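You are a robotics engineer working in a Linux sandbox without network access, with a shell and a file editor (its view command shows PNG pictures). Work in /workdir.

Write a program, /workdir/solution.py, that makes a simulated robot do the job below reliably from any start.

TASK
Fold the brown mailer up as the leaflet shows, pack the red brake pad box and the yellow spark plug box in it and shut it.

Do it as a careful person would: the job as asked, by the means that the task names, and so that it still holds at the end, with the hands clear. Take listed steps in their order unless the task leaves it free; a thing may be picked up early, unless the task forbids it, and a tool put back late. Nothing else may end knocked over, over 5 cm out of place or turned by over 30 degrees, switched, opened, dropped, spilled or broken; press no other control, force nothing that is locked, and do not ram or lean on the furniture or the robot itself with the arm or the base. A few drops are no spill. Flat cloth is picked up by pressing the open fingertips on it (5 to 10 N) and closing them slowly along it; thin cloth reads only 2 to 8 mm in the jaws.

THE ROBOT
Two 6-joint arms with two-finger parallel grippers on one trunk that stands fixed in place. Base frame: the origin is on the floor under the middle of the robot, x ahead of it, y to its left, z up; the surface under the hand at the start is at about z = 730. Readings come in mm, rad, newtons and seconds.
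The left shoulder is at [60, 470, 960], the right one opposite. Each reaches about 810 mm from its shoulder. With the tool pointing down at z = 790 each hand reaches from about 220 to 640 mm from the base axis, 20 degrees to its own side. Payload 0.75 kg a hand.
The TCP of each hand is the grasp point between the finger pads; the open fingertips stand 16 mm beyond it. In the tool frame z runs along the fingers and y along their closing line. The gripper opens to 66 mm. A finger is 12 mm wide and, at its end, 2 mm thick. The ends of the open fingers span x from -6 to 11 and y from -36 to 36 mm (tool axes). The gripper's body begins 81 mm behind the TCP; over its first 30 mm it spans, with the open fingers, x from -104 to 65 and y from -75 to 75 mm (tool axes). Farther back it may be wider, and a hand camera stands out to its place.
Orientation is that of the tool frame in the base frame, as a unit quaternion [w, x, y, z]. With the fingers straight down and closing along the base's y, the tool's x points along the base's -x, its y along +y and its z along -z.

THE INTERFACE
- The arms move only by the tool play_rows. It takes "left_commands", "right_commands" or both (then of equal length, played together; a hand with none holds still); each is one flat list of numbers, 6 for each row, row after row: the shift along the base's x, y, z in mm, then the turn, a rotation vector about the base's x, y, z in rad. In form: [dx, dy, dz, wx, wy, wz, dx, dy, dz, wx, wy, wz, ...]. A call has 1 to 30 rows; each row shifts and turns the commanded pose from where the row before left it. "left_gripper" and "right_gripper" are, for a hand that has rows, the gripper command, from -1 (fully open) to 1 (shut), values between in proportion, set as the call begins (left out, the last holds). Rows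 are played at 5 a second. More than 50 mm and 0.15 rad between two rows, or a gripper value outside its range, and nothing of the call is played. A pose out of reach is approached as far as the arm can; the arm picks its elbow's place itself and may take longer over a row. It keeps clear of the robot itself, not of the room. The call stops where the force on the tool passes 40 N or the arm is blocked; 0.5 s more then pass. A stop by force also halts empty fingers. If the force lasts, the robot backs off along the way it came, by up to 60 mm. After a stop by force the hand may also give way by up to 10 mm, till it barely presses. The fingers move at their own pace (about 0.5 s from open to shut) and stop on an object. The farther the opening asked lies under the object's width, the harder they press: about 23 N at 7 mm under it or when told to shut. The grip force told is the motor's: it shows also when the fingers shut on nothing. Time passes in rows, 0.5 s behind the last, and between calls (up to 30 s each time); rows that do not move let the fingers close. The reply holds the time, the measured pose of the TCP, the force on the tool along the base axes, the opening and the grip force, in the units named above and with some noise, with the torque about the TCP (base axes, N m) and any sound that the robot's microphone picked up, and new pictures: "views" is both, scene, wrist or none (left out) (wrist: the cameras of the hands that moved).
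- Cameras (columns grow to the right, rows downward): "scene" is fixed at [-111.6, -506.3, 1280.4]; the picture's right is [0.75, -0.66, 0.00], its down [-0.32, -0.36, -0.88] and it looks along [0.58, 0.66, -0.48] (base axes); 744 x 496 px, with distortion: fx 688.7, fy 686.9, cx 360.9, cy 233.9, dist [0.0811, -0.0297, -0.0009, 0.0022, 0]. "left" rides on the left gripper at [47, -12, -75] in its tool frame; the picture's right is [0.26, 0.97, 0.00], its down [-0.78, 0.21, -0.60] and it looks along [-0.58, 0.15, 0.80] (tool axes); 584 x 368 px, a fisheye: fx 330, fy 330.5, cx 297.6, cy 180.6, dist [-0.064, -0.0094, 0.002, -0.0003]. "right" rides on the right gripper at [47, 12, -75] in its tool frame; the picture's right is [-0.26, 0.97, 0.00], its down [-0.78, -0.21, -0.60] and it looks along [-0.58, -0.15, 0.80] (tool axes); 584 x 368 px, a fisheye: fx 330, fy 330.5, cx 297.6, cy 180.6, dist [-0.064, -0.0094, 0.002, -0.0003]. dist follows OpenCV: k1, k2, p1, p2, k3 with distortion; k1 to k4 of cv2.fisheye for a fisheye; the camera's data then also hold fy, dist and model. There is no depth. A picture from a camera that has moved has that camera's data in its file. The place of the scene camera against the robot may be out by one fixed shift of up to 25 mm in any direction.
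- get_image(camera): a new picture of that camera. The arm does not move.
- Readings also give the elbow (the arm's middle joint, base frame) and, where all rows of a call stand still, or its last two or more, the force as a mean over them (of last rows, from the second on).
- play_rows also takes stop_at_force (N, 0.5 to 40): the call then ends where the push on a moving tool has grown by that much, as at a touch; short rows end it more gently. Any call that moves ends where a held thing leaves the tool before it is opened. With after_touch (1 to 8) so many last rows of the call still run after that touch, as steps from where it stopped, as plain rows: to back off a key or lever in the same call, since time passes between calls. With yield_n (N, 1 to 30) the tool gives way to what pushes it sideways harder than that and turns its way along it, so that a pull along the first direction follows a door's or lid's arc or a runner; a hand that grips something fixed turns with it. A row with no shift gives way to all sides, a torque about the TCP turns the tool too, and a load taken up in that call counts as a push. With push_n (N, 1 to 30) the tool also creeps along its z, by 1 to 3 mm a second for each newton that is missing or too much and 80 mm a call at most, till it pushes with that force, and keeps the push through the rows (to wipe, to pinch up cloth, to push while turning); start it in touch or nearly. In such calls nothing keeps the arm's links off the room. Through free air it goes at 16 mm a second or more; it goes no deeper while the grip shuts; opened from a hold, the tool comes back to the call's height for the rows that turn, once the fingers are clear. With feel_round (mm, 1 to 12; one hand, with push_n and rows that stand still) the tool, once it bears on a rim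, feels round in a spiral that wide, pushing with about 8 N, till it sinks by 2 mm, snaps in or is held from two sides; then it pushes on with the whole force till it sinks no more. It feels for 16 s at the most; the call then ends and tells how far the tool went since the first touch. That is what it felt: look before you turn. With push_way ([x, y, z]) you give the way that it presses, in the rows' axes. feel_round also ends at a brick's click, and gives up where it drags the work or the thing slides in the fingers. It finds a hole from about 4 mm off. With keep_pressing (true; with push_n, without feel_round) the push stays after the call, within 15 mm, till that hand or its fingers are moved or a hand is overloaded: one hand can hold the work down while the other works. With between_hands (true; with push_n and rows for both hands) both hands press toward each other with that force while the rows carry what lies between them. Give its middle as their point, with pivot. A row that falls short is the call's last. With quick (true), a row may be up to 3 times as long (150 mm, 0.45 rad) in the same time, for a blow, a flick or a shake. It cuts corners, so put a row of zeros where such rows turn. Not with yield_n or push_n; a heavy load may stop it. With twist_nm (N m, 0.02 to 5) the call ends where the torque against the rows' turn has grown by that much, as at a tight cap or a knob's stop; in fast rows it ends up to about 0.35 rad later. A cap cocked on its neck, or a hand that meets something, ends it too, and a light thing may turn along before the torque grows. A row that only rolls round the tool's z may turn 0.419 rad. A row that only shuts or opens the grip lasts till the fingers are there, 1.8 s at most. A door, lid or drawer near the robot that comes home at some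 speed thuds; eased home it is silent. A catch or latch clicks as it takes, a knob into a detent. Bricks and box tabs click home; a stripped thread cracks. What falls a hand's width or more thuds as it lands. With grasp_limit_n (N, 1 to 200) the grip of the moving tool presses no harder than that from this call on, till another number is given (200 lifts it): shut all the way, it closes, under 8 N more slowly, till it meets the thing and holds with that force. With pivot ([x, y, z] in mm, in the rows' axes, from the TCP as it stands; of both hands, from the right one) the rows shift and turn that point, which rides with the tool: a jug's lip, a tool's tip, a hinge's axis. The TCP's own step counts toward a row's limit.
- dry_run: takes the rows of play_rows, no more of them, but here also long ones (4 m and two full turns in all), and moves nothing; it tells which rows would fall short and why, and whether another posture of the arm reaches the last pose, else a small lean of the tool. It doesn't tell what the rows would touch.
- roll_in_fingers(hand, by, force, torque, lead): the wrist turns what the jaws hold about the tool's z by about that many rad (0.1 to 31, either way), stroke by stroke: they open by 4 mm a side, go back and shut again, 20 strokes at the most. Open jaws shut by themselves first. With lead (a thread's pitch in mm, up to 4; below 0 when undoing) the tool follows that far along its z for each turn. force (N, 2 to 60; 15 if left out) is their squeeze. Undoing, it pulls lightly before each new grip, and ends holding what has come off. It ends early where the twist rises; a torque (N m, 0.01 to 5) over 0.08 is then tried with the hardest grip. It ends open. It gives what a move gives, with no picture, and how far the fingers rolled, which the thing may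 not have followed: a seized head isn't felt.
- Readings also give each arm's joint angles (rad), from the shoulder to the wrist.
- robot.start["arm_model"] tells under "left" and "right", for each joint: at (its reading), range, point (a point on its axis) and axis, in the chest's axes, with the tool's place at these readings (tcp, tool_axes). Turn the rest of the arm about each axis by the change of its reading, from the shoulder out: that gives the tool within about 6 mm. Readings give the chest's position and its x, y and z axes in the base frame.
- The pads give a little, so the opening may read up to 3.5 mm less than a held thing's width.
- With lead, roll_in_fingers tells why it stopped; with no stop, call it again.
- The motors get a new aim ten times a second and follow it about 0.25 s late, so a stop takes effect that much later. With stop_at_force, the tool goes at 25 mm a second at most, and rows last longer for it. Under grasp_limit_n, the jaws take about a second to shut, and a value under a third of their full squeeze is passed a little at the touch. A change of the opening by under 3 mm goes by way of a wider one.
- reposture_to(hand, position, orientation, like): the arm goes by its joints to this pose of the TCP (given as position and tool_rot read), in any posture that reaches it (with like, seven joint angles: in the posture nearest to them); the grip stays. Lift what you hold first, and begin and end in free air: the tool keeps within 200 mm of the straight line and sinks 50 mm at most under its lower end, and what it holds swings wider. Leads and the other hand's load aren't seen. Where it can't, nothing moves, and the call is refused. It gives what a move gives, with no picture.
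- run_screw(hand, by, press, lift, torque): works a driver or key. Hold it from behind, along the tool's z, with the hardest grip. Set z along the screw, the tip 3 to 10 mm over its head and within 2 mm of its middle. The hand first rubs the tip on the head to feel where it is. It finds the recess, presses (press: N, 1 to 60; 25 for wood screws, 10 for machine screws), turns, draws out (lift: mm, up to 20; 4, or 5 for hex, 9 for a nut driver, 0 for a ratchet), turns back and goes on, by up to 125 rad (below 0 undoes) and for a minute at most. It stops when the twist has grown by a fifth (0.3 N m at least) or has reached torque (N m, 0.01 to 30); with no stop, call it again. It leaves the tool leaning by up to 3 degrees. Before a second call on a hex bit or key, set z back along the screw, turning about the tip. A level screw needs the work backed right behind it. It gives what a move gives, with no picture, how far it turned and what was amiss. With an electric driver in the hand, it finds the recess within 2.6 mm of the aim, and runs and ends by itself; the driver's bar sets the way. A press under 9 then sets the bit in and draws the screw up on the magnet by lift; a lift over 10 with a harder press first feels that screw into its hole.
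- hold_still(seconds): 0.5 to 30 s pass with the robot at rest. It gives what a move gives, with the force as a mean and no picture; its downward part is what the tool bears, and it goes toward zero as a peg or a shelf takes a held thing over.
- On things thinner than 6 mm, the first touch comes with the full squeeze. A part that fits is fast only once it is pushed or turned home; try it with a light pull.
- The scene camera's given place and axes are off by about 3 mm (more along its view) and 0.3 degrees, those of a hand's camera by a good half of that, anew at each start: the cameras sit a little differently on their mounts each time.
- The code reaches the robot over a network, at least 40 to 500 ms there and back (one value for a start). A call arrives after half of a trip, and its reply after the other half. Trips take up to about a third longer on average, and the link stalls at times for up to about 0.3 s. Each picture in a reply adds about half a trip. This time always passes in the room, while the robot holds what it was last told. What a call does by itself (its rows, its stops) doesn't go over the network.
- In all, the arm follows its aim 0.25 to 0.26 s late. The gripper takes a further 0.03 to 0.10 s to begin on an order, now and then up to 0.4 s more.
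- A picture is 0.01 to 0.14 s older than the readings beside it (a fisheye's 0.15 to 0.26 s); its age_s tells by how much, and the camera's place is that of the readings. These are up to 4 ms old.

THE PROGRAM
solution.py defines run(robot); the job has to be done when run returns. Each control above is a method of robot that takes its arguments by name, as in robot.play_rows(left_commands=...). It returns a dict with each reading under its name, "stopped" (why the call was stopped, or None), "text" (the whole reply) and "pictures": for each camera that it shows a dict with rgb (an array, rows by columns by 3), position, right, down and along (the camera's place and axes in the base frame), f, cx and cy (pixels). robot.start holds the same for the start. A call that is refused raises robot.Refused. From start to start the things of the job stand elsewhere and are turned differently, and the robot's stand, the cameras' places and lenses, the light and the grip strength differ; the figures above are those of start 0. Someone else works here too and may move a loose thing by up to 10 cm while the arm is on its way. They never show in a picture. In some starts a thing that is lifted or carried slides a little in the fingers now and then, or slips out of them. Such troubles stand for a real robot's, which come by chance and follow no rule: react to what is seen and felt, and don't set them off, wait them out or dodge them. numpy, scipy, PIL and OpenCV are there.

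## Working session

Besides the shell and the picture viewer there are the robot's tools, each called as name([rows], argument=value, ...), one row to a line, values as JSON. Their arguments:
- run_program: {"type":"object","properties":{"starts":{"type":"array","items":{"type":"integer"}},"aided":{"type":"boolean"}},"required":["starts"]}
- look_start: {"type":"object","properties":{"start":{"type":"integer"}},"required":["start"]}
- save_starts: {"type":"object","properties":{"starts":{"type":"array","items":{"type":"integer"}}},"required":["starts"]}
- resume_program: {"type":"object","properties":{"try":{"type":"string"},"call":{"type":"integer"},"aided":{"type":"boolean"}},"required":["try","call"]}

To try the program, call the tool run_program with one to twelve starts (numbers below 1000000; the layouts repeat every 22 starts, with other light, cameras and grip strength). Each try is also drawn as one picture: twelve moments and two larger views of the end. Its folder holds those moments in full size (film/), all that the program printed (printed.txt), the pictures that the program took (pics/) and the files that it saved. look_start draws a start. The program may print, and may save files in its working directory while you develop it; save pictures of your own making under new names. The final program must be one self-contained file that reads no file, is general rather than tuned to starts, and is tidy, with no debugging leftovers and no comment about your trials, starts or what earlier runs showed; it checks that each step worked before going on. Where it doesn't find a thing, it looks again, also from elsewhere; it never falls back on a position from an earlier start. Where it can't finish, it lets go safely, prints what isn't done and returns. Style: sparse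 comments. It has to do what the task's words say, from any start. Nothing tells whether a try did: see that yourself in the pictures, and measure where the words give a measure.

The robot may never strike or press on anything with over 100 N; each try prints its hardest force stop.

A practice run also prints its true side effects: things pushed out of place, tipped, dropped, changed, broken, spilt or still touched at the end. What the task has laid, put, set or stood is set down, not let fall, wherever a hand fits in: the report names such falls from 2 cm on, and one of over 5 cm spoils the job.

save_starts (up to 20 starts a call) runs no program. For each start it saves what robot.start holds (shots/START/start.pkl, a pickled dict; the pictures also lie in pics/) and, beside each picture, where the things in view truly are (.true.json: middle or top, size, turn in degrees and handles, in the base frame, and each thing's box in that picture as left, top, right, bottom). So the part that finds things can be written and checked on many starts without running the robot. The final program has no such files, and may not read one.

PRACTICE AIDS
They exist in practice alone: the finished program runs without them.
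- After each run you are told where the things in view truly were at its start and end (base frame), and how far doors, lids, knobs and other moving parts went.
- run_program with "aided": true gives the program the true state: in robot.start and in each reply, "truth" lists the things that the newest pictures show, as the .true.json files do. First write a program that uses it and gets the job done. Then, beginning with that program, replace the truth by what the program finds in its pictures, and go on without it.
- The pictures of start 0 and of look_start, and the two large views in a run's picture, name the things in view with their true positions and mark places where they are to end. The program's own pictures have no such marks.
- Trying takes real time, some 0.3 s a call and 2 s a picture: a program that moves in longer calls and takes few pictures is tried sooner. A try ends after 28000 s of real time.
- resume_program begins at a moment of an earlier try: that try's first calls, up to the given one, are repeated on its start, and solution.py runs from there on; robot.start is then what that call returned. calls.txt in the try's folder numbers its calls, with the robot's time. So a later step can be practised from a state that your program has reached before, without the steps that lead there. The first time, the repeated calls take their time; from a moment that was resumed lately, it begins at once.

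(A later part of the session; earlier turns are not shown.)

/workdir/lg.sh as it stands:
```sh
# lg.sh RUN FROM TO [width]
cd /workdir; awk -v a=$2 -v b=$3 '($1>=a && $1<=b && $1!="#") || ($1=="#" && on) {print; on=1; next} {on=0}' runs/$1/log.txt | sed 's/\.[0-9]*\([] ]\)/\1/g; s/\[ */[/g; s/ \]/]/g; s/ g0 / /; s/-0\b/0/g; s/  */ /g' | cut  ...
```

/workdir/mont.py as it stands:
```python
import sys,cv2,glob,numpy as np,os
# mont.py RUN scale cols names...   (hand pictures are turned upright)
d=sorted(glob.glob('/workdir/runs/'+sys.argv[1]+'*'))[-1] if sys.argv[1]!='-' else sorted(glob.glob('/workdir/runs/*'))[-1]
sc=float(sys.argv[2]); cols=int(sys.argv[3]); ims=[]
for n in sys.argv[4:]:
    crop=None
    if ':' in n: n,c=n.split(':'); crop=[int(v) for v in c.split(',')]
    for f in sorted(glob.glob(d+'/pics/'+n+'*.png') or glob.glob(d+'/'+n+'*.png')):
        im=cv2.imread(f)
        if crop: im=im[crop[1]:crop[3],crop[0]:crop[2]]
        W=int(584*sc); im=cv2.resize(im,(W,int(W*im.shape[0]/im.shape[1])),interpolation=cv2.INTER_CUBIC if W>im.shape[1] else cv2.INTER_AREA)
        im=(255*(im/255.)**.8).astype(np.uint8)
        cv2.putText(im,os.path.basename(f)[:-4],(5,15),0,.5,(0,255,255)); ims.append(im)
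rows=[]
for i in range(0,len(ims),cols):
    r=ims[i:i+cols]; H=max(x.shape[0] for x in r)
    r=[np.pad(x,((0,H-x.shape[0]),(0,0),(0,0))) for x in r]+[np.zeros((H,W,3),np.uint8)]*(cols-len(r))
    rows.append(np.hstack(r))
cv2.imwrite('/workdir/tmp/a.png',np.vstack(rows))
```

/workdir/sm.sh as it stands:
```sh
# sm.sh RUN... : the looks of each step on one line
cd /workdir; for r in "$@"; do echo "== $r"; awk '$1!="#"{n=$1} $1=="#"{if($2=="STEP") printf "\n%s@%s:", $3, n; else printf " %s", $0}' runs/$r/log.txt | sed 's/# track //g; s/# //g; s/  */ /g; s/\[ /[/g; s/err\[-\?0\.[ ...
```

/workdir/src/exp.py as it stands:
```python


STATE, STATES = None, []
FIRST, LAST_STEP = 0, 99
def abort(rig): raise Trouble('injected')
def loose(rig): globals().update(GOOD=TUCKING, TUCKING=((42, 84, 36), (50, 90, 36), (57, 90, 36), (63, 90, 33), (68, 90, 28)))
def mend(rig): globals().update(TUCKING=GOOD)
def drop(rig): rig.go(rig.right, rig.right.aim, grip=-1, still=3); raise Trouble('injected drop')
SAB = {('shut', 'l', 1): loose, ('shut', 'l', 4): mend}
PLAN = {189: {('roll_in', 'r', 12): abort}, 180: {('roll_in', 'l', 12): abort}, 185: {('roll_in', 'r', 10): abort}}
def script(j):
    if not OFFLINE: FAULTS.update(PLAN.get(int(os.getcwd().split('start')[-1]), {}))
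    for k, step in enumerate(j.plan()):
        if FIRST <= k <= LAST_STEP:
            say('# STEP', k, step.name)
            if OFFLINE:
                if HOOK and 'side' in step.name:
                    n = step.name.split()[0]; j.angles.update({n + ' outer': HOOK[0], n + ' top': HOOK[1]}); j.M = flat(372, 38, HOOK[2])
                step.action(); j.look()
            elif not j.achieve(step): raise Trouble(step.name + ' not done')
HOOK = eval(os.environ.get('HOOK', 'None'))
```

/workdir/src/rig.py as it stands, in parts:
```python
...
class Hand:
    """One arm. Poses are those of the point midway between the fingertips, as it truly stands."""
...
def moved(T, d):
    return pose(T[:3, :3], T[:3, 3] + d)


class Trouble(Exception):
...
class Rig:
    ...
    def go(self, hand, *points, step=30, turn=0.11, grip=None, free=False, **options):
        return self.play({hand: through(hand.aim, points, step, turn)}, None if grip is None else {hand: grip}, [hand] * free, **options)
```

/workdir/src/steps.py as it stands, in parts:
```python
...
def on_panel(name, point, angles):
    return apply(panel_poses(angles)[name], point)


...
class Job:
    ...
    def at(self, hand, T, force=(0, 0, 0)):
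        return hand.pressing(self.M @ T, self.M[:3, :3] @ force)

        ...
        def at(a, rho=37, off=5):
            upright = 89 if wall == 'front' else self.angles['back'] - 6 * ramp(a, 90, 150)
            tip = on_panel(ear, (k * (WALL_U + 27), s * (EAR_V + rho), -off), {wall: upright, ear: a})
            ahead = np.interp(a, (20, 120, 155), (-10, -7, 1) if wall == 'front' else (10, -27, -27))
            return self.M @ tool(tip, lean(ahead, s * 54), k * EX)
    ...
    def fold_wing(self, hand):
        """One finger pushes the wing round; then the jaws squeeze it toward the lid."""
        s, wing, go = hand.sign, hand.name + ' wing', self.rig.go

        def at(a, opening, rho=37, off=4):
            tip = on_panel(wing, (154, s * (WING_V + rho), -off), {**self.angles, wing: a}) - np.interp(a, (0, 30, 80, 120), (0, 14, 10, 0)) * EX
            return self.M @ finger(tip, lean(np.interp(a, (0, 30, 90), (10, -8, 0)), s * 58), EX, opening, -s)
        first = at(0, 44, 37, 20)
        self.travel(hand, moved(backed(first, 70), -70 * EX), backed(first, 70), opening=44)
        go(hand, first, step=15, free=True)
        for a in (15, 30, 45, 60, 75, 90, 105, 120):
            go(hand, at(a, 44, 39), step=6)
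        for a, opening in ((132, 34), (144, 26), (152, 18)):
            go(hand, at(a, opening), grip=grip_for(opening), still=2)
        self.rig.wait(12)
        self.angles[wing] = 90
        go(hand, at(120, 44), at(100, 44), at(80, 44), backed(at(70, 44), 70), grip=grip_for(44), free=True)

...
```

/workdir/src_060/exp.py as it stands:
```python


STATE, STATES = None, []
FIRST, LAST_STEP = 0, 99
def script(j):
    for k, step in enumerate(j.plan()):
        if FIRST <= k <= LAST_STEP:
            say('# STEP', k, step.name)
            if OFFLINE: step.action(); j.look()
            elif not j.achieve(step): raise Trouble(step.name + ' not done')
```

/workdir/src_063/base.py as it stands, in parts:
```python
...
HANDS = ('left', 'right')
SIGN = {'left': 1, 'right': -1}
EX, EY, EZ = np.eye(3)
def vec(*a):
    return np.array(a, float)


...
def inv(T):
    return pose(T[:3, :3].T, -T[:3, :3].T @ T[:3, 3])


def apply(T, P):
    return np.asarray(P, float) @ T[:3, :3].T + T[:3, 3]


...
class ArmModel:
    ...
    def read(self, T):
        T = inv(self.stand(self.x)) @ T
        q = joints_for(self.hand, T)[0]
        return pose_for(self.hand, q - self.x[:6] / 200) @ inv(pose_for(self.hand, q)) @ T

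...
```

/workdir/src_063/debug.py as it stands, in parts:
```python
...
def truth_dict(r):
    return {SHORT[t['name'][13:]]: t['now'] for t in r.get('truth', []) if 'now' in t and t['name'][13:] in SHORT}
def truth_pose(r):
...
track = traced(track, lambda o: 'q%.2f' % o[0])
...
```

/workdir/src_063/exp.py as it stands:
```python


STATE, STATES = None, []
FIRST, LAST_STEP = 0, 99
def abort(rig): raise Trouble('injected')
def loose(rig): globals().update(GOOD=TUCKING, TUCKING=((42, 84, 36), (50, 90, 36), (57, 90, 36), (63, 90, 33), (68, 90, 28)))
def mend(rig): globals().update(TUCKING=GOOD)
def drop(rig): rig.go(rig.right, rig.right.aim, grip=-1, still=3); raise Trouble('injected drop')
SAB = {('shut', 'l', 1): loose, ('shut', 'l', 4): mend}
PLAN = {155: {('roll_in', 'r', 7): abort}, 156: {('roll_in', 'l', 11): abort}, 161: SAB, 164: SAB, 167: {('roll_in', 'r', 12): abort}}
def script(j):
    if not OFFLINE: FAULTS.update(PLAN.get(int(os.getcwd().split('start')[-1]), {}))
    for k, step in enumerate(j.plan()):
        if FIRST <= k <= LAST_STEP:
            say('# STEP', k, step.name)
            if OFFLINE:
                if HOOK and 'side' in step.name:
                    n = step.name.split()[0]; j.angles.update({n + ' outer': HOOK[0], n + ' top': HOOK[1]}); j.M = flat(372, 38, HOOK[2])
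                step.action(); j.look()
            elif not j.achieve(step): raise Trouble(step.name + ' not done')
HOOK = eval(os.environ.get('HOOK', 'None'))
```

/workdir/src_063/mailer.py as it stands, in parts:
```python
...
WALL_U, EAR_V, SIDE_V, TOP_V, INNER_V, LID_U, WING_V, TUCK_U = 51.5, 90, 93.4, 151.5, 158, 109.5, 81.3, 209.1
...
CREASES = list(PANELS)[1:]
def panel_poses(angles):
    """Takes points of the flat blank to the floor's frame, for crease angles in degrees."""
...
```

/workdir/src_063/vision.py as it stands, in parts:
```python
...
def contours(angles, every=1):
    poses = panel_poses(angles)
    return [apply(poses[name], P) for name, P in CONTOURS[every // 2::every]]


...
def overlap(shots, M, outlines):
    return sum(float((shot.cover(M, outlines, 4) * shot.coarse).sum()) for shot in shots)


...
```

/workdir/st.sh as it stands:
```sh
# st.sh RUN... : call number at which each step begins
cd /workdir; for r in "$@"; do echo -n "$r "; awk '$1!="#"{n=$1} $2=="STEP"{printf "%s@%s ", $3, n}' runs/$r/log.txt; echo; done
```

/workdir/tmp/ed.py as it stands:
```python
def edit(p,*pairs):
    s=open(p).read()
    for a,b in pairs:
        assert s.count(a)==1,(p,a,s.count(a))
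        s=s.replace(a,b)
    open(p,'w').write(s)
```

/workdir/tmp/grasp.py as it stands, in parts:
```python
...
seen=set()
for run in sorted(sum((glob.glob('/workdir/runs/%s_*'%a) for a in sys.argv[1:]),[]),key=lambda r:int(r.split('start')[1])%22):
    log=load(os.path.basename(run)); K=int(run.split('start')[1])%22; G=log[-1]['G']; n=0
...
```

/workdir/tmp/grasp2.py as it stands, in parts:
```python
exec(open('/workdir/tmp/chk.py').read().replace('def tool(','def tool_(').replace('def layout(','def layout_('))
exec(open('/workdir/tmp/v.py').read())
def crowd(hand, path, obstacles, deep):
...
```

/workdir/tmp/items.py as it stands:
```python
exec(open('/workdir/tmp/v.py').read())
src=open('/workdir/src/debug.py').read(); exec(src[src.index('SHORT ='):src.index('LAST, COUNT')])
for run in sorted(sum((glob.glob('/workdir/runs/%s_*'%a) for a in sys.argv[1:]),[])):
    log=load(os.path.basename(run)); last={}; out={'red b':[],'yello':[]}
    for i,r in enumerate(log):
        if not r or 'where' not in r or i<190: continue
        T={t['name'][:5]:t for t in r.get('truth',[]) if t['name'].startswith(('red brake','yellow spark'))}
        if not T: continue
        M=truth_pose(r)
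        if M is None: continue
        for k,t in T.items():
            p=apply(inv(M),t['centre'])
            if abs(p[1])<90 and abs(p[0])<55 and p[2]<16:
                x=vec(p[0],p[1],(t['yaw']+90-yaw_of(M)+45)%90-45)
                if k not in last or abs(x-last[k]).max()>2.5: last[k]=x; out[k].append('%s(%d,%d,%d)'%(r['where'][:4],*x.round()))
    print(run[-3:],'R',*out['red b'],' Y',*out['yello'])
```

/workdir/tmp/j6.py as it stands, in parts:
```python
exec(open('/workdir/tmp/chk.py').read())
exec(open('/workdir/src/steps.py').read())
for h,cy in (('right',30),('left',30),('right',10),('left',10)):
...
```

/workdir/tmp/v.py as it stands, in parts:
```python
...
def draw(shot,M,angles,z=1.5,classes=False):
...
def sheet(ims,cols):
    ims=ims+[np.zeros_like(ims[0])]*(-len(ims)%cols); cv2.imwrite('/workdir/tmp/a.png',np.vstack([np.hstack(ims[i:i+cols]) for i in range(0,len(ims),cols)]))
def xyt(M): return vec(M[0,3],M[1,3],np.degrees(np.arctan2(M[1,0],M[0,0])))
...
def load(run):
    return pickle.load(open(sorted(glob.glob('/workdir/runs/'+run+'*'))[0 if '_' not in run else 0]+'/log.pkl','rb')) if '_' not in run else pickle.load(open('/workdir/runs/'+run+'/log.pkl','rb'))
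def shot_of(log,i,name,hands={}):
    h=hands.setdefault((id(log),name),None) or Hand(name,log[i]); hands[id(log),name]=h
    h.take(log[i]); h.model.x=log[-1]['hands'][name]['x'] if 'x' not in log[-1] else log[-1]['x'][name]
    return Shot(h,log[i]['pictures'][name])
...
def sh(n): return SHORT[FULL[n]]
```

```bash
cd /workdir; sh st.sh 064_start186; W=250 sh sm.sh 064_start186 | tail -8; python3 tmp/items.py 064
```

```text
064_start186 0@ 1@25 2@56 3@67 4@89 5@111 6@158 7@198 8@212 9@226 10@260 11@285 12@309 13@327 
7@198: find_box (([497 , -266, 139 ]), (70, 46, 22)) find_box (([497, -266, 139 ]), (70, 46, 22)) q M [366 38 -0 ] err[-0 -1 -0] F=86/85 B=85/86
8@212: find_box (([472, -155, 154 ]), (86, 24, 22)) find_box (([473, -153, 154 ]), (86, 24, 22)) q M [367 39 -0]  F=85/85 B=85/86
9@226: q q M [364 35 0] err[-0 -1 0] F=85/85 B=86/91 lid=10/1 tuck=88/74 rw=90/21
10@260: q q M [363 35 -0]  F=85/85 B=83/91 lid=12/0 tuck=69/74 lw=90/92 rw=90/21
11@285: q M [361 28 -3]  F=86/85 B=91/91 lid=34/34 rw=89/5
12@309: q q M [363 30 -4] err[-0 -1 -0 ] F=86/85 B=91/91 lid=89/74 tuck=108/99 rw=89/-16
13@327: q M [365 28 -5] err[-1 -0 -0 ] F=91/90 B=90/91 lid=88/84 tuck=108/95 rw=89/-23

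176 R pack(3,-43,1) shut(1,-46,1)  Y pack(-3,23,1)
177 R pack(5,-45,-2)  Y pack(1,23,-1) look(-2,23,0)
178 R pack(3,-43,-11) pack(3,-46,-8) park(2,-49,-7) let_(6,-49,-6)  Y pack(-1,23,1) hold(-1,19,2) let_(2,20,2)
180 R pack(5,-43,0)  Y pack(-1,24,-1)
181 R pack(4,-45,-1)  Y pack(-1,26,1)
185 R pack(6,-45,0) look(6,-47,1)  Y pack(-2,26,2)
186 R pack(5,-45,0)  Y pack(0,21,1)
188 R pack(1,-46,0)  Y pres(-12,20,-6)
189 R pack(3,-47,1)  Y pack(0,23,1)
191 R pack(2,-45,1)  Y pack(-1,25,-1)
194 R pack(1,-46,0) let_(4,-45,0)  Y pack(-1,22,-1) let_(2,22,-1)
196 R pack(3,-45,1)  Y pack(2,25,1) fold(-1,25,-1) hold(-2,23,-1)
```

```bash
cd /workdir && sh lg.sh 064_start186 227 262 170; ls runs/064_start186 | grep -E "^c2[5-9]" | tr '\n' ' '; python3 mont.py 064_start186 1 2 c259_left c260_right c260_left c259_right 2>&1 | tail -1
```

```text
227 park r [-30 -264 189] d[1 1 0] F[8 6 0] o66 
228 hold_side l [-46 91 84] d[0 2 2] F[-3 7 2] o44 
229 hold_side l [-19 87 46] d[0 -2 0] F[-1 6 4] o44 
230 hold_side l [-19 90 45] d[-1 -1 0] F[-2 5 3] o9 g28 M375,37,732 0 t0 li=86
231 bear l [-19 90 45] d[7 -8 12] F[4 -2 13] o9 g28 M375,38,732 1 t0
232 fold_tuck r [62 -134 203] d[-3 0 3] F[1 0 2] o44 
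233 fold_tuck r [65 -65 188] d[0 1 0] F[-7 -6 3] o44 M375,38,731 1 t0
234 fold_tuck r [65 -64 189] d[0 1 0] F[-5 -3 3] o2 g28 M374,38,731 1 t0 tuck=2
235 fold_tuck r [29 -64 148] d[-4 3 -1] F[-6 -5 6] o2 g28 M376,39,732 2 t0 lid=1 tuck=108
236 fold_tuck r [31 -64 139] d[-5 3 -1] F[-7 -2 5] o2 g28 lid=2 rw=-5 tuck=125
237 fold_tuck l [-19 90 44] d[6 -7 11] F[2 -2 15] o9 g28 | r [32 -64 139] d[-5 3 -2] F[-4 -1 2] o2 g28 
238 fold_tuck r [29 -64 167] d[-3 2 -1] F[-2 2 0] o2 g28 M376,39,731 2 t0 lid=1 rw=-1 tuck=75
239 fold_tuck r [36 -69 168] d[3 -3 1] F[2 1 -5] o22 
240 fold_tuck r [21 -147 170] d[3 -1 -2] F[5 4 -7] o22 
241 fold_wing r [104 -180 140] d[-2 -3 2] F[-8 -2 3] o44 
242 fold_wing r [99 -116 100] d[-1 3 0] F[-8 -5 4] o44 
243 fold_wing r [75 -124 100] d[5 -4 -4] F[11 4 -8] o44 M374,39,732 1 t0 rw=10
244 fold_wing r [65 -125 102] d[8 -7 -3] F[10 2 -8] o44 M373,38,732 0 t0 rt=92 rw=15
245 fold_wing r [57 -122 102] d[8 -9 -3] F[8 1 -6] o44 M373,38,733 0 t1 rw=23
246 fold_wing r [52 -115 104] d[9 -9 -2] F[-4 -5 2] o44 rw=32
247 fold_wing r [49 -106 105] d[10 -9 -1] F[-5 -7 3] o44 rw=44
248 fold_wing r [53 -98 107] d[14 -12 1] F[-5 -7 5] o44 rw=46
249 fold_wing r [61 -90 107] d[19 -15 1] F[-4 -10 3] o44 rw=32
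250 fold_wing r [66 -77 107] d[16 -12 1] F[-6 -10 6] o44 M372,38,732 0 t0 lid=10 rw=24
251 fold_wing r [66 -72 106] d[16 -12 1] F[-5 -9 5] o33 lid=8 rw=25
252 fold_wing r [64 -63 106] d[13 -9 1] F[-5 -9 6] o26 lid=10 rw=23
253 fold_wing r [63 -59 106] d[12 -9 1] F[-6 -7 4] o18 lid=9
254 fold_wing l [-19 90 44] d[6 -6 11] F[2 0 17] o9 g28 | r [63 -58 105] d[12 -8 0] F[-1 -5 3] o18 
255 fold_wing r [61 -155 140] d[3 -2 -3] F[8 4 -6] o44 M365,36,731 -3 t0 B=91 lid=1 rw=21
256 bear l [-19 90 48] d[0 -2 5] F[-3 5 -1] o9 g28 M372,37,734 0 t1 lt=94
257 let_go l [-19 89 48] d[0 -3 6] F[-1 2 -1] o24 M372,37,731 0 t0 lt=93
258 let_go l [-60 130 129] d[0 -1 -1] F[3 -8 -4] o24 
259 look l [-32 176 189] d[-1 1 0] F[2 -1 -6] o66 
260 look r [-28 -172 190] d[-1 2 0] F[8 9 0] o66 
# track q0.82
# track q0.75
# M [364 35 0] err[0 -1 0] F=85/85 B=86/91 lid=10/1 tuck=88/74 rw=90/21
# STEP 10 left wing and tuck
261 park l [-29 262 191] d[1 -1 1] F[8 -4 0] o66 
262 hold_side r [-44 -93 85] d[2 -2 3] F[-3 -8 3] o44 
c259_left.png c25_left.png c260_right.png c284_right.png c285_left.png 
```

```bash
cd /workdir && python3 mont.py 064_start186 1 2 c259_left c260_right; for r in 176 181 191; do d=064_start$r; grep -n " fold_wing r" runs/$d/log.txt | head -14 | sed 's/^[0-9]*://; s/\.[0-9]*\([] ]\)/\1/g; s/\[ */[/g; s/ \]/]/g; s/ g0 / /; s/-0\b/0/g; s/  */ /g; s/ fold_wing//' | cut -c1-110 | sed -n 2,11p; echo; done
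```

```text
239 r [99 -118 102] d[1 1 0] F[-7 -4 4] o44 
240 r [73 -125 99] d[5 -4 -4] F[10 4 -8] o44 M366,43,732 -1 t0 rw=11
241 r [61 -125 102] d[9 -5 -2] F[9 0 -6] o44 M365,43,732 -1 t1 rw=18
242 r [52 -120 102] d[8 -5 -3] F[9 1 -6] o44 M365,43,733 -1 t1 rw=31
243 r [48 -112 104] d[10 -5 -1] F[-2 -5 2] o44 rw=43
244 r [43 -103 104] d[9 -5 -1] F[-3 -5 3] o44 M365,43,732 -1 t1 rw=60
245 r [39 -90 104] d[6 -2 -1] F[-6 -6 4] o44 M366,43,732 -1 t0 rw=84
246 r [41 -78 104] d[4 0 -1] F[-6 -7 4] o44 g1 rw=106
247 r [46 -68 104] d[3 0 0] F[-6 -7 3] o44 M366,43,732 0 t0 lid=-1 rw=125
248 r [44 -61 104] d[1 1 -1] F[-7 -7 3] o34 lid=-3 rw=134

231 r [96 -118 105] d[-2 0 3] F[-8 -5 4] o44 
232 r [71 -123 101] d[4 -3 -2] F[11 4 -8] o44 M362,44,732 -1 t0 rw=12
233 r [59 -122 103] d[6 -4 -2] F[10 4 -9] o44 M361,43,732 -2 t1 rw=23
234 r [53 -119 102] d[7 -6 -3] F[6 2 -6] o44 rw=32
235 r [47 -110 102] d[7 -5 -3] F[-3 -7 3] o44 M361,43,733 -2 t1 rw=49
236 r [43 -101 103] d[7 -5 -2] F[-4 -7 4] o44 rw=65
237 r [40 -88 104] d[4 -3 -1] F[-6 -7 3] o44 rw=85
238 r [41 -76 104] d[2 -1 0] F[-7 -8 4] o44 lid=2 rw=106
239 r [47 -66 104] d[2 0 0] F[-8 -8 4] o44 M361,44,733 -2 t1 lid=0 rw=126
240 r [45 -60 103] d[0 0 -1] F[-7 -8 3] o34 lid=-3 rw=134

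243 r [96 -119 102] d[0 1 1] F[-8 -6 3] o44 
244 r [74 -124 101] d[7 -3 -2] F[10 5 -8] o44 M367,34,732 -4 t0 rw=11
245 r [62 -124 103] d[10 -4 -2] F[9 4 -7] o44 M365,34,732 -4 t1 rw=19
246 r [55 -119 103] d[11 -5 -2] F[8 2 -6] o44 M365,34,733 -4 t1 rw=29
247 r [47 -113 104] d[9 -7 -1] F[-5 -7 3] o44 M365,34,733 -5 t1 rw=42
248 r [42 -103 105] d[8 -5 0] F[-5 -8 2] o44 rw=60
249 r [40 -90 104] d[5 -3 -1] F[-6 -7 5] o44 M365,34,733 -4 t1 rw=84
250 r [41 -79 104] d[4 -2 -1] F[-5 -7 3] o44 M366,34,732 -4 t1 lid=0 rw=103
251 r [46 -68 104] d[3 -1 -1] F[-7 -7 4] o44 rw=124
252 r [44 -62 104] d[2 0 -1] F[-7 -8 4] o34 M367,34,732 -4 t0 lid=-3 rw=134
```

View /workdir/tmp/a.png

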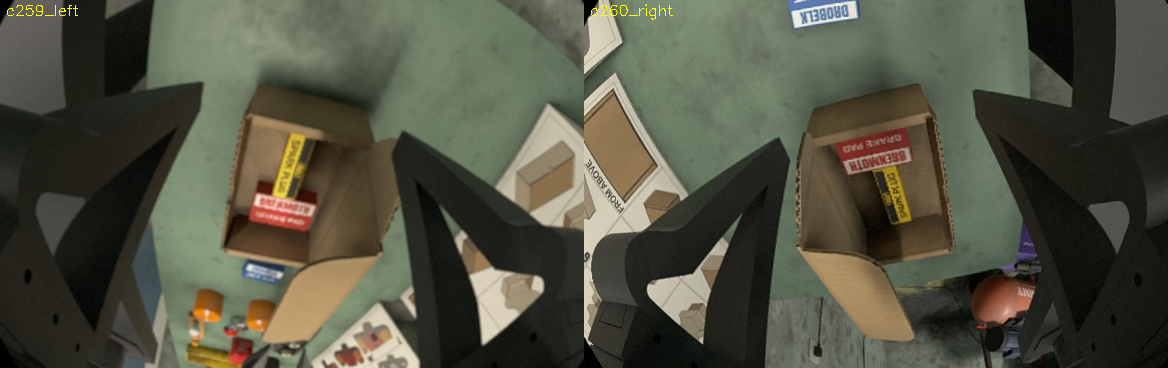

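```bash
cd /workdir && cat > tmp/wing.py <<'E'
exec(open('/workdir/tmp/v.py').read())
print('per push step (a=15..120, then squeeze): rho of fingertip from hinge / wing angle ; last: |lag| at a=120, at 152')
rows=[]
for run in sorted(sum((glob.glob('/workdir/runs/%s_*'%a) for a in sys.argv[1:]),[])):
    log=load(os.path.basename(run)); G=log[-1]['G']; A={}; M=None; out={}
    for i,r in enumerate(log):
        if not r: continue
        A.update(truth_dict(r)); m=truth_pose(r); M=G@m if m is not None else M
        if r.get('where')!='fold_wing': continue
        side=[h for h in HANDS if r['hands'][h]['grip']!=1][0]; s=SIGN[side]
        h=Hand(side,r); h.model.x=log[-1]['x'][side]; T=inv(M)@h.now; aim=r['hands'][side]['aim']
        y=T[:3,1]*np.sign(T[0,1]); tip=T[:3,3]-y*(h.opening/2+.5)
        P=panel_poses({'back':A.get('B',90),'lid':A.get('lid',0)})['lid']; p=apply(inv(P),tip)
        out.setdefault(side,[]).append((np.hypot(abs(p[1])-WING_V,p[2]-1.5),A.get(side[0]+'w',0),np.linalg.norm((h.now-aim)[:3,3]),h.opening))
    for side,o in out.items():
        k=[j for j,x in enumerate(o) if x[3]<38][0]; o=np.array(o[k-8:k+3]); rows.append((o[2:7,0].min(),run[-12:].replace('start',''),side[0],o))
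rows.sort(key=lambda r:r[0])
for j,(_,n,s,o) in enumerate(rows):
    if j<9 or j%12==0: print(n,s,*['%2.0f/%-3.0f'%(x[0],x[1]) for x in o[:8]],'| lag',*['%2.0f'%x for x in o[:,2]])
print(len(rows),'lag at 120:',np.sort([r[3][7,2] for r in rows])[-6:],'at 152:',np.sort([r[3][10,2] for r in rows])[-6:])
E
python3 tmp/wing.py 064 063 062 060
```

```text
per push step (a=15..120, then squeeze): rho of fingertip from hinge / wing angle ; last: |lag| at a=120, at 152
064_186 r 44/10  45/15  45/23  43/32  39/44  31/46  20/32   7/24  | lag  7 11 12 13 14 18 24 20 20 16 15
064_185 r 43/11  44/20  43/29  41/36  37/50  33/71  29/103 35/125 | lag  6  9 10 12 13 12  8  3  3  2  1
062_144 r 42/11  43/20  43/29  41/40  37/48  35/77  30/105 37/126 | lag  7  9 12 12 14 10  8  2  2  3  2
063_168 l 38/11  40/22  39/28  39/48  37/64  35/84  31/105 32/124 | lag  6  7 10  8  8  7  5  4  2  2  3
063_161 r 43/12  44/19  45/28  42/42  38/49  36/72  32/102 41/127 | lag  7 10 11 10 12 10  9  2  3  2  1
062_138 l 41/10  42/21  42/28  41/46  37/61  36/80  32/101 30/120 | lag  6  8 12 10  9  9  7  6  2  4  6
063_164 l 40/11  40/22  40/30  39/51  38/70  36/89  32/106 36/124 | lag  5  8 10  8  7  6  5  3  3  3  3
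060_114 l 41/12  42/24  41/31  40/49  39/62  36/81  32/100 31/120 | lag  5  7 10  8 10  8  7  6  2  3  5
063_168 r 41/12  42/19  44/26  41/36  37/53  36/80  32/103 38/126 | lag  8 11 13 14 14 11  9  3  3  4  4
063_156 l 41/9   42/19  42/26  41/42  40/61  37/81  33/101 31/121 | lag  5  9 12 11  9  8  6  5  2  2  3
062_142 l 42/12  43/23  43/28  42/45  40/61  38/82  34/99  33/122 | lag  5  7 11 10  9  7  5  4  2  3  5
060_113 l 42/11  43/23  44/33  43/48  40/64  39/81  35/100 34/120 | lag  5  7  8  8  7  6  4  3  2  3  3
064_189 l 41/11  44/19  44/27  43/41  41/58  39/80  36/102 33/124 | lag  5  7  9  9  9  7  6  4  2  3  3
060_113 r 44/12  46/19  45/29  44/39  41/56  39/82  37/104 38/126 | lag  8 12 11 12 12  8  6  3  3  3  3
060_118 r 45/12  45/23  45/33  43/48  42/62  40/84  38/102 37/121 | lag  7  8 10  9  9  5  3  1  2  1  3
84 lag at 120: [ 5.5  5.5  5.8  6.4  8.2 20.5] at 152: [ 6.3  6.3  6.5  7.8  7.9 15.3]
```

```bash
cd /workdir && sh st.sh 064_start188 064_start194; cat tmp/shut.py | head -20; python3 tmp/shut.py $(ls runs | grep ^064) 2>&1 | cut -c1-200; W=200 sh sm.sh 064_start188 | tail -5
```

```text
064_start188 0@ 1@25 2@45 3@56 4@78 5@100 6@144 7@185 8@199 9@215 10@250 11@275 12@299 13@335 
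064_start194 0@ 1@25 2@64 3@75 4@97 5@119 6@164 7@204 8@230 9@245 10@279 11@304 12@328 13@346 
import sys,re
for run in sys.argv[1:]:
    A={}; out=[]
    for l in open('/workdir/runs/%s/log.txt'%run):
        if l[0]=='#': continue
        w=l.split(); A.update(x.split('=') for x in w if '=' in x)
        if w[1]=='shut':
            d=re.search(r' d\[(.*?)\]',l).group(1).split(); z=float(re.search(r'\[(.*?)\]',l).group(1).split()[2])
            out.append('%s/%s z%d+%s'%(A.get('lid'),A.get('tuck'),z,d[2]))
        elif out and w[1]=='look': out.append('F'+A['F']); break
    print(run[-3:],' | '.join(out[2:]))
176 34/73 z174+1 | 34/73 z128+2 | 41/84 z113+-1 | 42/103 z104+-1 | 47/112 z97+-2 | 52/116 z90+-1 | 58/114 z83+1 | 67/104 z76+1 | 85/93 z72+5 | 91/88 z65+9 | 91/88 z65+9 | 91/88 z77+-4 | 91/88 z153+-5 
177 34/76 z174+2 | 34/76 z126+2 | 41/84 z112+-2 | 42/100 z104+-1 | 47/111 z98+-1 | 51/110 z90+-1 | 59/112 z82+1 | 68/102 z75+0 | 86/93 z71+3 | 91/88 z64+8 | 91/88 z64+8 | 91/88 z79+-3 | 91/88 z155+-2 
178 34/73 z173+1 | 34/73 z127+2 | 41/85 z112+-2 | 44/101 z104+-1 | 47/111 z98+-1 | 52/111 z90+0 | 57/111 z83+1 | 66/103 z77+3 | 85/93 z72+5 | 91/88 z65+10 | 91/88 z65+10 | 91/88 z78+-3 | 91/88 z155+-3
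180 35/75 z174+3 | 35/75 z125+2 | 42/85 z111+-3 | 45/101 z102+-3 | 49/112 z96+-2 | 51/112 z89+-1 | 59/112 z82+1 | 67/102 z75+1 | 86/93 z72+4 | 91/88 z64+9 | 91/88 z64+9 | 91/88 z76+-5 | 91/88 z152+-5 
181 36/74 z171+0 | 36/74 z126+4 | 42/84 z111+-3 | 46/98 z103+-2 | 50/108 z96+-3 | 54/110 z90+0 | 61/108 z82+0 | 68/100 z76+2 | 88/91 z70+2 | 91/88 z65+9 | 91/88 z65+9 | 91/88 z79+-3 | 91/88 z154+-4 | 
185 35/74 z173+1 | 35/74 z125+1 | 41/86 z112+-2 | 43/101 z104+-1 | 49/110 z97+-1 | 53/110 z90+0 | 60/110 z82+1 | 67/100 z76+2 | 86/92 z71+4 | 91/88 z65+9 | 91/88 z65+9 | 91/88 z77+-5 | 91/88 z154+-3 |
186 34/68 z176+3 | 34/68 z129+2 | 42/86 z111+-3 | 45/103 z104+-2 | 49/112 z96+-2 | 53/118 z89+-2 | 59/118 z82+1 | 68/104 z75+1 | 86/92 z72+4 | 89/90 z68+13 | 89/90 z68+13 | 83/94 z76+-6 | 74/99 z153+-
188 35/76 z172+1 | 35/76 z123+0 | 41/87 z114+1 | 42/100 z106+1 | 46/114 z98+0 | 50/114 z92+2 | 58/114 z84+3 | 64/101 z78+4 | 83/94 z74+7 | F85
189 35/73 z174+2 | 35/73 z127+3 | 42/87 z111+-3 | 47/102 z104+-2 | 48/112 z96+-2 | 52/114 z89+-1 | 61/113 z79+-2 | 68/104 z75+0 | 88/91 z70+2 | 91/88 z65+9 | 91/88 z65+9 | 91/88 z76+-6 | 91/88 z152+-6
191 34/73 z174+2 | 34/73 z127+2 | 42/82 z112+-2 | 44/97 z104+-1 | 48/108 z97+-1 | 52/108 z89+-1 | 59/106 z82+1 | 67/100 z75+1 | 85/93 z72+5 | 91/88 z64+9 | 91/88 z64+9 | 91/88 z78+-3 | 91/88 z153+-4 |
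194 35/77 z173+2 | 35/77 z124+1 | 40/85 z112+-2 | 42/102 z103+-2 | 47/111 z96+-2 | 51/113 z90+-1 | 59/112 z82+0 | 65/104 z77+2 | 86/93 z71+3 | 91/88 z64+8 | 91/88 z64+8 | 91/88 z78+-4 | 91/88 z152+-6 
196 34/75 z173+1 | 34/75 z126+2 | 43/84 z112+-2 | 46/98 z104+-1 | 50/108 z97+-1 | 54/108 z90+0 | 61/110 z82+1 | 68/101 z75+1 | 88/91 z70+3 | 91/88 z65+10 | 91/88 z65+10 | 91/88 z77+-4 | 91/88 z154+-3 
10@250: q M [379 32 4]  F=86/86 B=90/90 tuck=76/76 lw=89/91
11@275: q M [381 33 3 ]  F=86/86 B=92/90 lid=34/35
12@299: trouble the tuck has not gone in q M [387 34 2] err[-0 1 0] F=85/85 B=91/91 lid=46/47 tuck=77/76 q M [394 35 -0 ]  F=85/85 B=91/91 lid=89/91 tuck=108/88
13@335: q M [394 32 -0] err[-2 0 0] F=92/90 B=89/91 lid=88/92 tuck=108/88
```

```bash
cd /workdir && awk '$2=="STEP" && $3==7{on=1} $2=="STEP" && $3==8{on=0} on' runs/064_start194/log.txt | sed 's/\.[0-9]*\([] ]\)/\1/g; s/\[ */[/g; s/ \]/]/g; s/ g0 / /; s/-0\b/0/g; s/  */ /g' | cut -c1-150; python3 - <<'E'
exec(open('/workdir/tmp/v.py').read())
log=load('064_start194'); last=None
for i,r in enumerate(log):
    for t in r.get('truth',[]):
        if t['name'].startswith('red brake') and (last is None or np.abs(vec(*t['centre'])-last).max()>1): last=vec(*t['centre']); print(i,r.get('where'),t['centre'],t['yaw'],t['tilt'],r.get('heard'))
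E
```

```text
# STEP 7 red box
205 park l [-28 265 192] d[3 1 3] F[8 -3 -2] o66 
206 approach r [32 -337 160] d[2 -3 1] F[9 4 -1] o66 
# find_box (array([512.2, -264.2, -4]), (70, 46, 22))
207 approach r [161 -298 66] d[-2 3 3] F[1 1 4] o66 
# find_box (array([513.5, -264 , -3]), (70, 46, 22))
208 pack r [163 -302 48] d[-1 -1 0] F[0 1 4] o62 
209 pack r [163 -302 9] d[-1 -1 0] F[-5 -4 4] o62 
210 pack r [165 -298 9] d[2 3 0] F[-4 -3 2] o46 g16 
211 pack r [167 -298 91] d[0 0 0] F[1 1 1] o16 stopped in row 5 (right hand): the held thing left the tool; the commanded 
# trouble the right hand has lost its hold
212 relax l [-30 266 192] d[0 0 0] F[-2 2 -1] o66 | r [167 -298 91] d[0 0 0] F[5 3 1] o0 g11 
213 withdraw r [166 -297 90] d[-1 0 0] F[-1 1 1] o38 
214 withdraw r [139 -298 191] d[-4 -1 -5] F[1 0 -7] o38 
215 look l [-30 176 190] d[1 2 0] F[-7 6 -1] o66 
216 look r [-27 -176 191] d[2 -1 2] F[-6 -8 -2] o66 
# track q0.91
# M [360 42 -2] err[0 -1 0] F=87/86 B=85/88
217 park l [-29 265 190] d[2 1 0] F[7 -4 0] o66 
218 approach r [31 -331 159] d[1 3 0] F[9 6 -1] o66 
# find_box (array([511.5, -261 , -2]), (70, 46, 22))
219 approach r [161 -299 64] d[-1 -2 1] F[2 1 4] o66 
# find_box (array([511.6, -261 , -2]), (70, 46, 22))
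220 pack r [161 -298 48] d[-1 0 0] F[-6 -5 3] o62 
221 pack r [160 -297 9] d[-1 1 0] F[-5 -2 4] o62 
222 pack r [165 -298 10] d[3 0 1] F[-6 -4 3] o46 g17 
223 pack r [161 -302 91] d[-1 -4 -2] F[0 0 -8] o46 g16 
224 pack r [-13 -44 111] d[5 -5 0] F[-5 -15 0] o46 g16 
225 pack r [1 -40 24] d[-2 4 1] F[-1 -1 3] o46 g17 
226 pack r [3 -44 18] d[0 1 2] F[-1 0 4] o46 g17 M366,47,731 -2 t0
227 pack r [3 -44 16] d[0 1 0] F[-6 -14 3] o53 M366,47,732 -2 t0
228 pack r [-21 -39 108] d[-3 0 -3] F[1 4 -5] o53 
229 look r [-28 -177 193] d[2 -1 3] F[8 9 1] o66 
230 look l [-33 174 187] d[-3 1 -3] F[-7 5 -2] o66 
# track q0.92
# M [360 43 -1] err[0 0 0] F=86/86 B=85/88
0 None [520.0, -260.0, 741.0] -93.0 0 None
210 pack [520.0, -258.0, 741.0] -94.0 0 None
211 pack [518.0, -256.0, 741.0] -92.0 0 None
222 pack [519.0, -258.0, 741.0] -92.0 0 None
223 pack [515.0, -261.0, 822.0] -93.0 0 None
224 pack [348.0, 3.0, 842.0] -93.0 12 None
225 pack [363.0, 5.0, 754.0] -91.0 12 None
226 pack [365.0, 2.0, 748.0] -92.0 12 None
227 pack [365.0, 1.0, 744.0] -92.0 0 None
249 hold_side [365.0, 3.0, 744.0] -93.0 0 None
254 fold_tuck [367.0, 5.0, 744.0] -91.0 0 None
263 fold_wing [363.0, 4.0, 744.0] -93.0 0 None
266 fold_wing [363.0, 4.0, 746.0] -93.0 1 None
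269 fold_wing [365.0, 5.0, 745.0] -92.0 0 None
273 fold_wing [367.0, 5.0, 744.0] -91.0 0 None
275 bear [366.0, 4.0, 746.0] -91.0 1 None
276 let_go [367.0, 4.0, 744.0] -92.0 0 None
284 bear [366.0, 2.0, 745.0] -93.0 1 None
300 bear [365.0, 3.0, 747.0] -93.0 1 None
301 let_go [365.0, 3.0, 744.0] -93.0 0 None
315 bear [363.0, 0.0, 746.0] -94.0 1 None
316 let_go [361.0, 1.0, 744.0] -94.0 0 None
320 crease_lid [361.0, -1.0, 744.0] -94.0 0 None
324 crease_lid [363.0, -1.0, 744.0] -95.0 0 None
353 square_up [365.0, -2.0, 744.0] -97.0 0 None
```

```bash
cd /workdir && python3 tmp/shut.py 063_start155 063_start161 063_start164 2>&1 | sed 's/|/\n/g' | awk '{printf "%s ", $0} END{print ""}' | cut -c1-1500; awk '$2=="STEP" && $3==12{on=1} on && ($1=="#" || $2=="look")' runs/064_start186/log.txt | cut -c1-140; python3 mont.py 064_start186 1 2 c326_left c327_right c326_right c327_left 2>&1 | tail -1; ls runs/064_start186 | grep -E "^c32"
```

```text
155 35/76 z173+2   35/76 z124+0   41/83 z114+0   42/101 z104+-1   47/111 z98+-1   51/111 z91+1   57/110 z83+2   65/101 z77+2   73/99 z84+16   F85 161 36/73 z177+5   36/73 z121+-2   44/82 z110+-1   51/86 z98+-1   55/89 z89+0   60/89 z84+2   66/85 z78+2   82/54 z76+8   F85 164 34/74 z174+2   34/74 z126+1   43/85 z108+-3   48/91 z99+0   52/94 z90+1   60/99 z84+2   60/99 z84+7   73/75 z84+17   F89 
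# STEP 12 shutting the lid
326 look r [ -29. -177.8 190.3] d[-1 1 0] F[8 9 0] o66 g0  
327 look l [-35.5 171.3 190. ] d[0 0 0] F[ 8 -7 0] o66 g0  
# track q0.79
# track q0.79
# M [363.4  30.4  -4.4] err[-0.5 -1.6 -0. ] F=86/85 B=91/91 lid=89/74 tuck=108/99 rw=89/-16
# STEP 13 squaring the front
338 look l [-34.6 177.7 190.8] d[0 2 1] F[-1 1 -5] o66 g0  
339 look r [ -31.7 -172.9 189.6] d[-1 2 0] F[ 8 9 -1] o66 g0  
# track q0.88
# M [365.3  28.8  -5.1] err[-1.1 -0.5 -0. ] F=91/90 B=90/91 lid=88/84 tuck=108/95 rw=89/-23
c326_right.png
c327_left.png
c32_left.png
```

```bash
cd /workdir && cat > tmp/t186.py <<'E'
exec(open('/workdir/tmp/v.py').read())
log=load('064_start186'); shots=[shot_of(log,326,'right'),shot_of(log,327,'left')]; J=log[325]['job']
print({sh(k):round(v) for k,v in J['angles'].items()})
M=log[327]['job']['M']; ims=[]
for lid in (60,70,75,80,90,100): print(lid,[round(overlap(shots,M,contours({**J['angles'],'lid':lid,'right wing':rw},3))) for rw in (89,-16)])
for doubt in (['lid','tuck'],['lid','tuck','left wing','right wing'],CREASES):
    q,M2,A=track(shots,J['M'],(J['angles'],J['seen']),doubt,30); print(round(q,2),xyt(M2),{sh(k):round(v) for k,v in A.items() if abs(v-J['angles'][k])>2})
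sheet([draw(s,M,log[327]['job']['angles'],1.3) for s in shots],2)
E
python3 tmp/t186.py
```

```text
{'F': 86, 'B': 91, 'lid': 90, 'tuck': 108, 'lfe': 85, 'lbe': 88, 'lo': 89, 'lt': 90, 'li': 90, 'lw': 90, 'rfe': 85, 'rbe': 88, 'ro': 87, 'rt': 90, 'ri': 90, 'rw': 89}
60 [2084, 2081]
70 [2089, 2133]
75 [2102, 2158]
80 [2083, 2166]
90 [2077, 2147]
100 [2077, 2103]
0.79 [363.4  30.4  -4.4] {}
0.79 [363.4  30.4  -4.4] {}
0.79 [363.4  30.4  -4.4] {}
```

View /workdir/tmp/a.png

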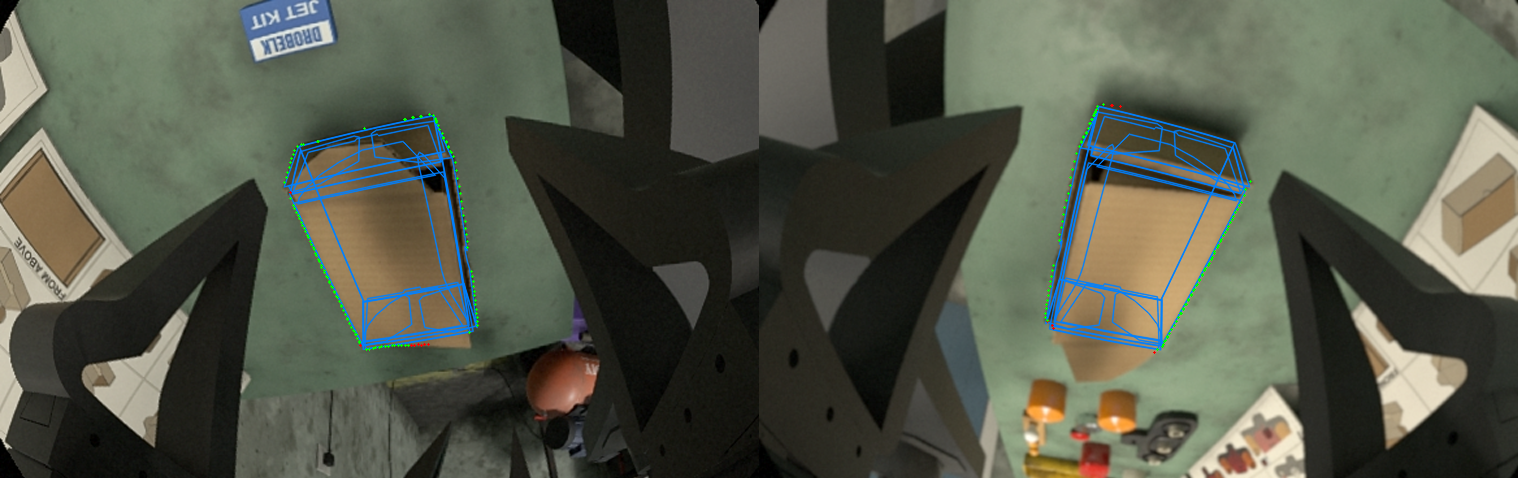

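```bash
cd /workdir && python3 - <<'E'
exec(open('/workdir/tmp/ed.py').read())
edit('/workdir/src/steps.py',
('''        """One finger pushes the wing round; then the jaws squeeze it toward the lid."""''','''        """One finger pushes the wing round, led by as much as it lags; then the jaws squeeze it toward the lid."""'''),
("""            tip = on_panel(wing, (154, s * (WING_V + rho), -off), {**self.angles, wing: a}) - np.interp(a, (0, 30, 80, 120), (0, 14, 10, 0)) * EX
""","""            tip = on_panel(wing, (156, s * (WING_V + rho), -off), {**self.angles, wing: a})
"""),
("""        for a in (15, 30, 45, 60, 75, 90, 105, 120):
            go(hand, at(a, 44, 39), step=6)
""","""        lag = self.M[:3, :3] @ (-5, 0, 0)
        for a in range(12, 121, 12):
            go(hand, moved(at(a, 44, 40), lag), step=6)
            lag = (hand.aim - hand.now)[:3, 3]
            if np.linalg.norm(lag) > np.interp(a, (90, 120), (26, 13)):
                raise Trouble('the wing does not come round')
"""))
E
cat > tmp/jumps.py <<'E'
exec(open('/workdir/tmp/v.py').read())
for run in sorted(sum((glob.glob('/workdir/runs/%s_*'%a) for a in sys.argv[1:]),[])):
    log=load(os.path.basename(run)); last={}
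    for i,r in enumerate(log):
        if not r: continue
        for t in r.get('truth',[]):
            n=t['name']
            if not (n=='brown mailer' or n.startswith(('red brake','yellow spark','blue'))): continue
            c=np.array(t['centre'])
            if n in last and np.linalg.norm(last[n][0]-c)>12 and (r.get('where') in ('sight','look','park','approach',None) or n[0]!='b' and r.get('where')!='pack' and c[1]<-100): print(run[-12:],n,last[n][1],'->',i,r.get('where'),last[n][0],c)
            last[n]=c,i
E
python3 tmp/jumps.py 064 063 062 060 056 | head -30
```

```text
062_start138 red brake pad box 225 -> 226 put_back [354. -87. 889.] [ 497. -248.  877.]
062_start138 red brake pad box 226 -> 227 put_back [ 497. -248.  877.] [ 497. -248.  827.]
062_start138 red brake pad box 227 -> 228 put_back [ 497. -248.  827.] [ 498. -246.  744.]
062_start147 red brake pad box 213 -> 214 drop [ 552. -183.  817.] [ 552. -183.  741.]
062_start148 brown mailer 134 -> 135 look [340.  18. 806.] [338.  21. 731.]
062_start150 brown mailer 41 -> 42 look [404. 258. 780.] [343. 209. 739.]
```

```bash
cd /workdir && sed -i "s/^PLAN = .*/PLAN = {201: {('fold_wing', 'r', 8): abort}, 205: {('fold_wing', 'l', 8): abort}, 209: {('fold_wing', 'r', 13): abort}}/" src/exp.py; sh mk.sh; (timeout 500 python3 tmp/off.py 1,12 > tmp/o1.txt 2>&1 &) ; (timeout 500 python3 tmp/smoke.py 201 > tmp/o2.txt 2>&1 &); timeout 500 python3 tmp/smoke.py 2 0.02 2>&1 | tail; sleep 45; cat tmp/o1.txt; tail -5 tmp/o2.txt; python3 -c "print([(s,s%22) for s in (201,204,205,206,207,208,209,210,212,214,215,219)])"
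```

```text
left side wall: stopped in row 2: force
calls 311
right wing and tuck: injected
calls 327
[(201, 3), (204, 6), (205, 7), (206, 8), (207, 9), (208, 10), (209, 11), (210, 12), (212, 14), (214, 16), (215, 17), (219, 21)]
```

```bash
cd /workdir && sleep 20; cat tmp/o1.txt
```

```text
drop_ear<982 [l limit2 4 @1 x1]
fold_ear<1063 [l d405/left_wing 4 @1 x2] [r d405/right_wing 4 @12 x2]
both<1106 [r rail/right_inner 4 @1 x1] [r d405/tuck -5 @1 x1]
roll_in<1167 [hands rail/rail 18 @1 x2]
pack<1415 [r rail/lid -5 @1 x2] [r rail/tuck 0 @1 x2] [thing f/red br 7 @12 x1]
time 707
```

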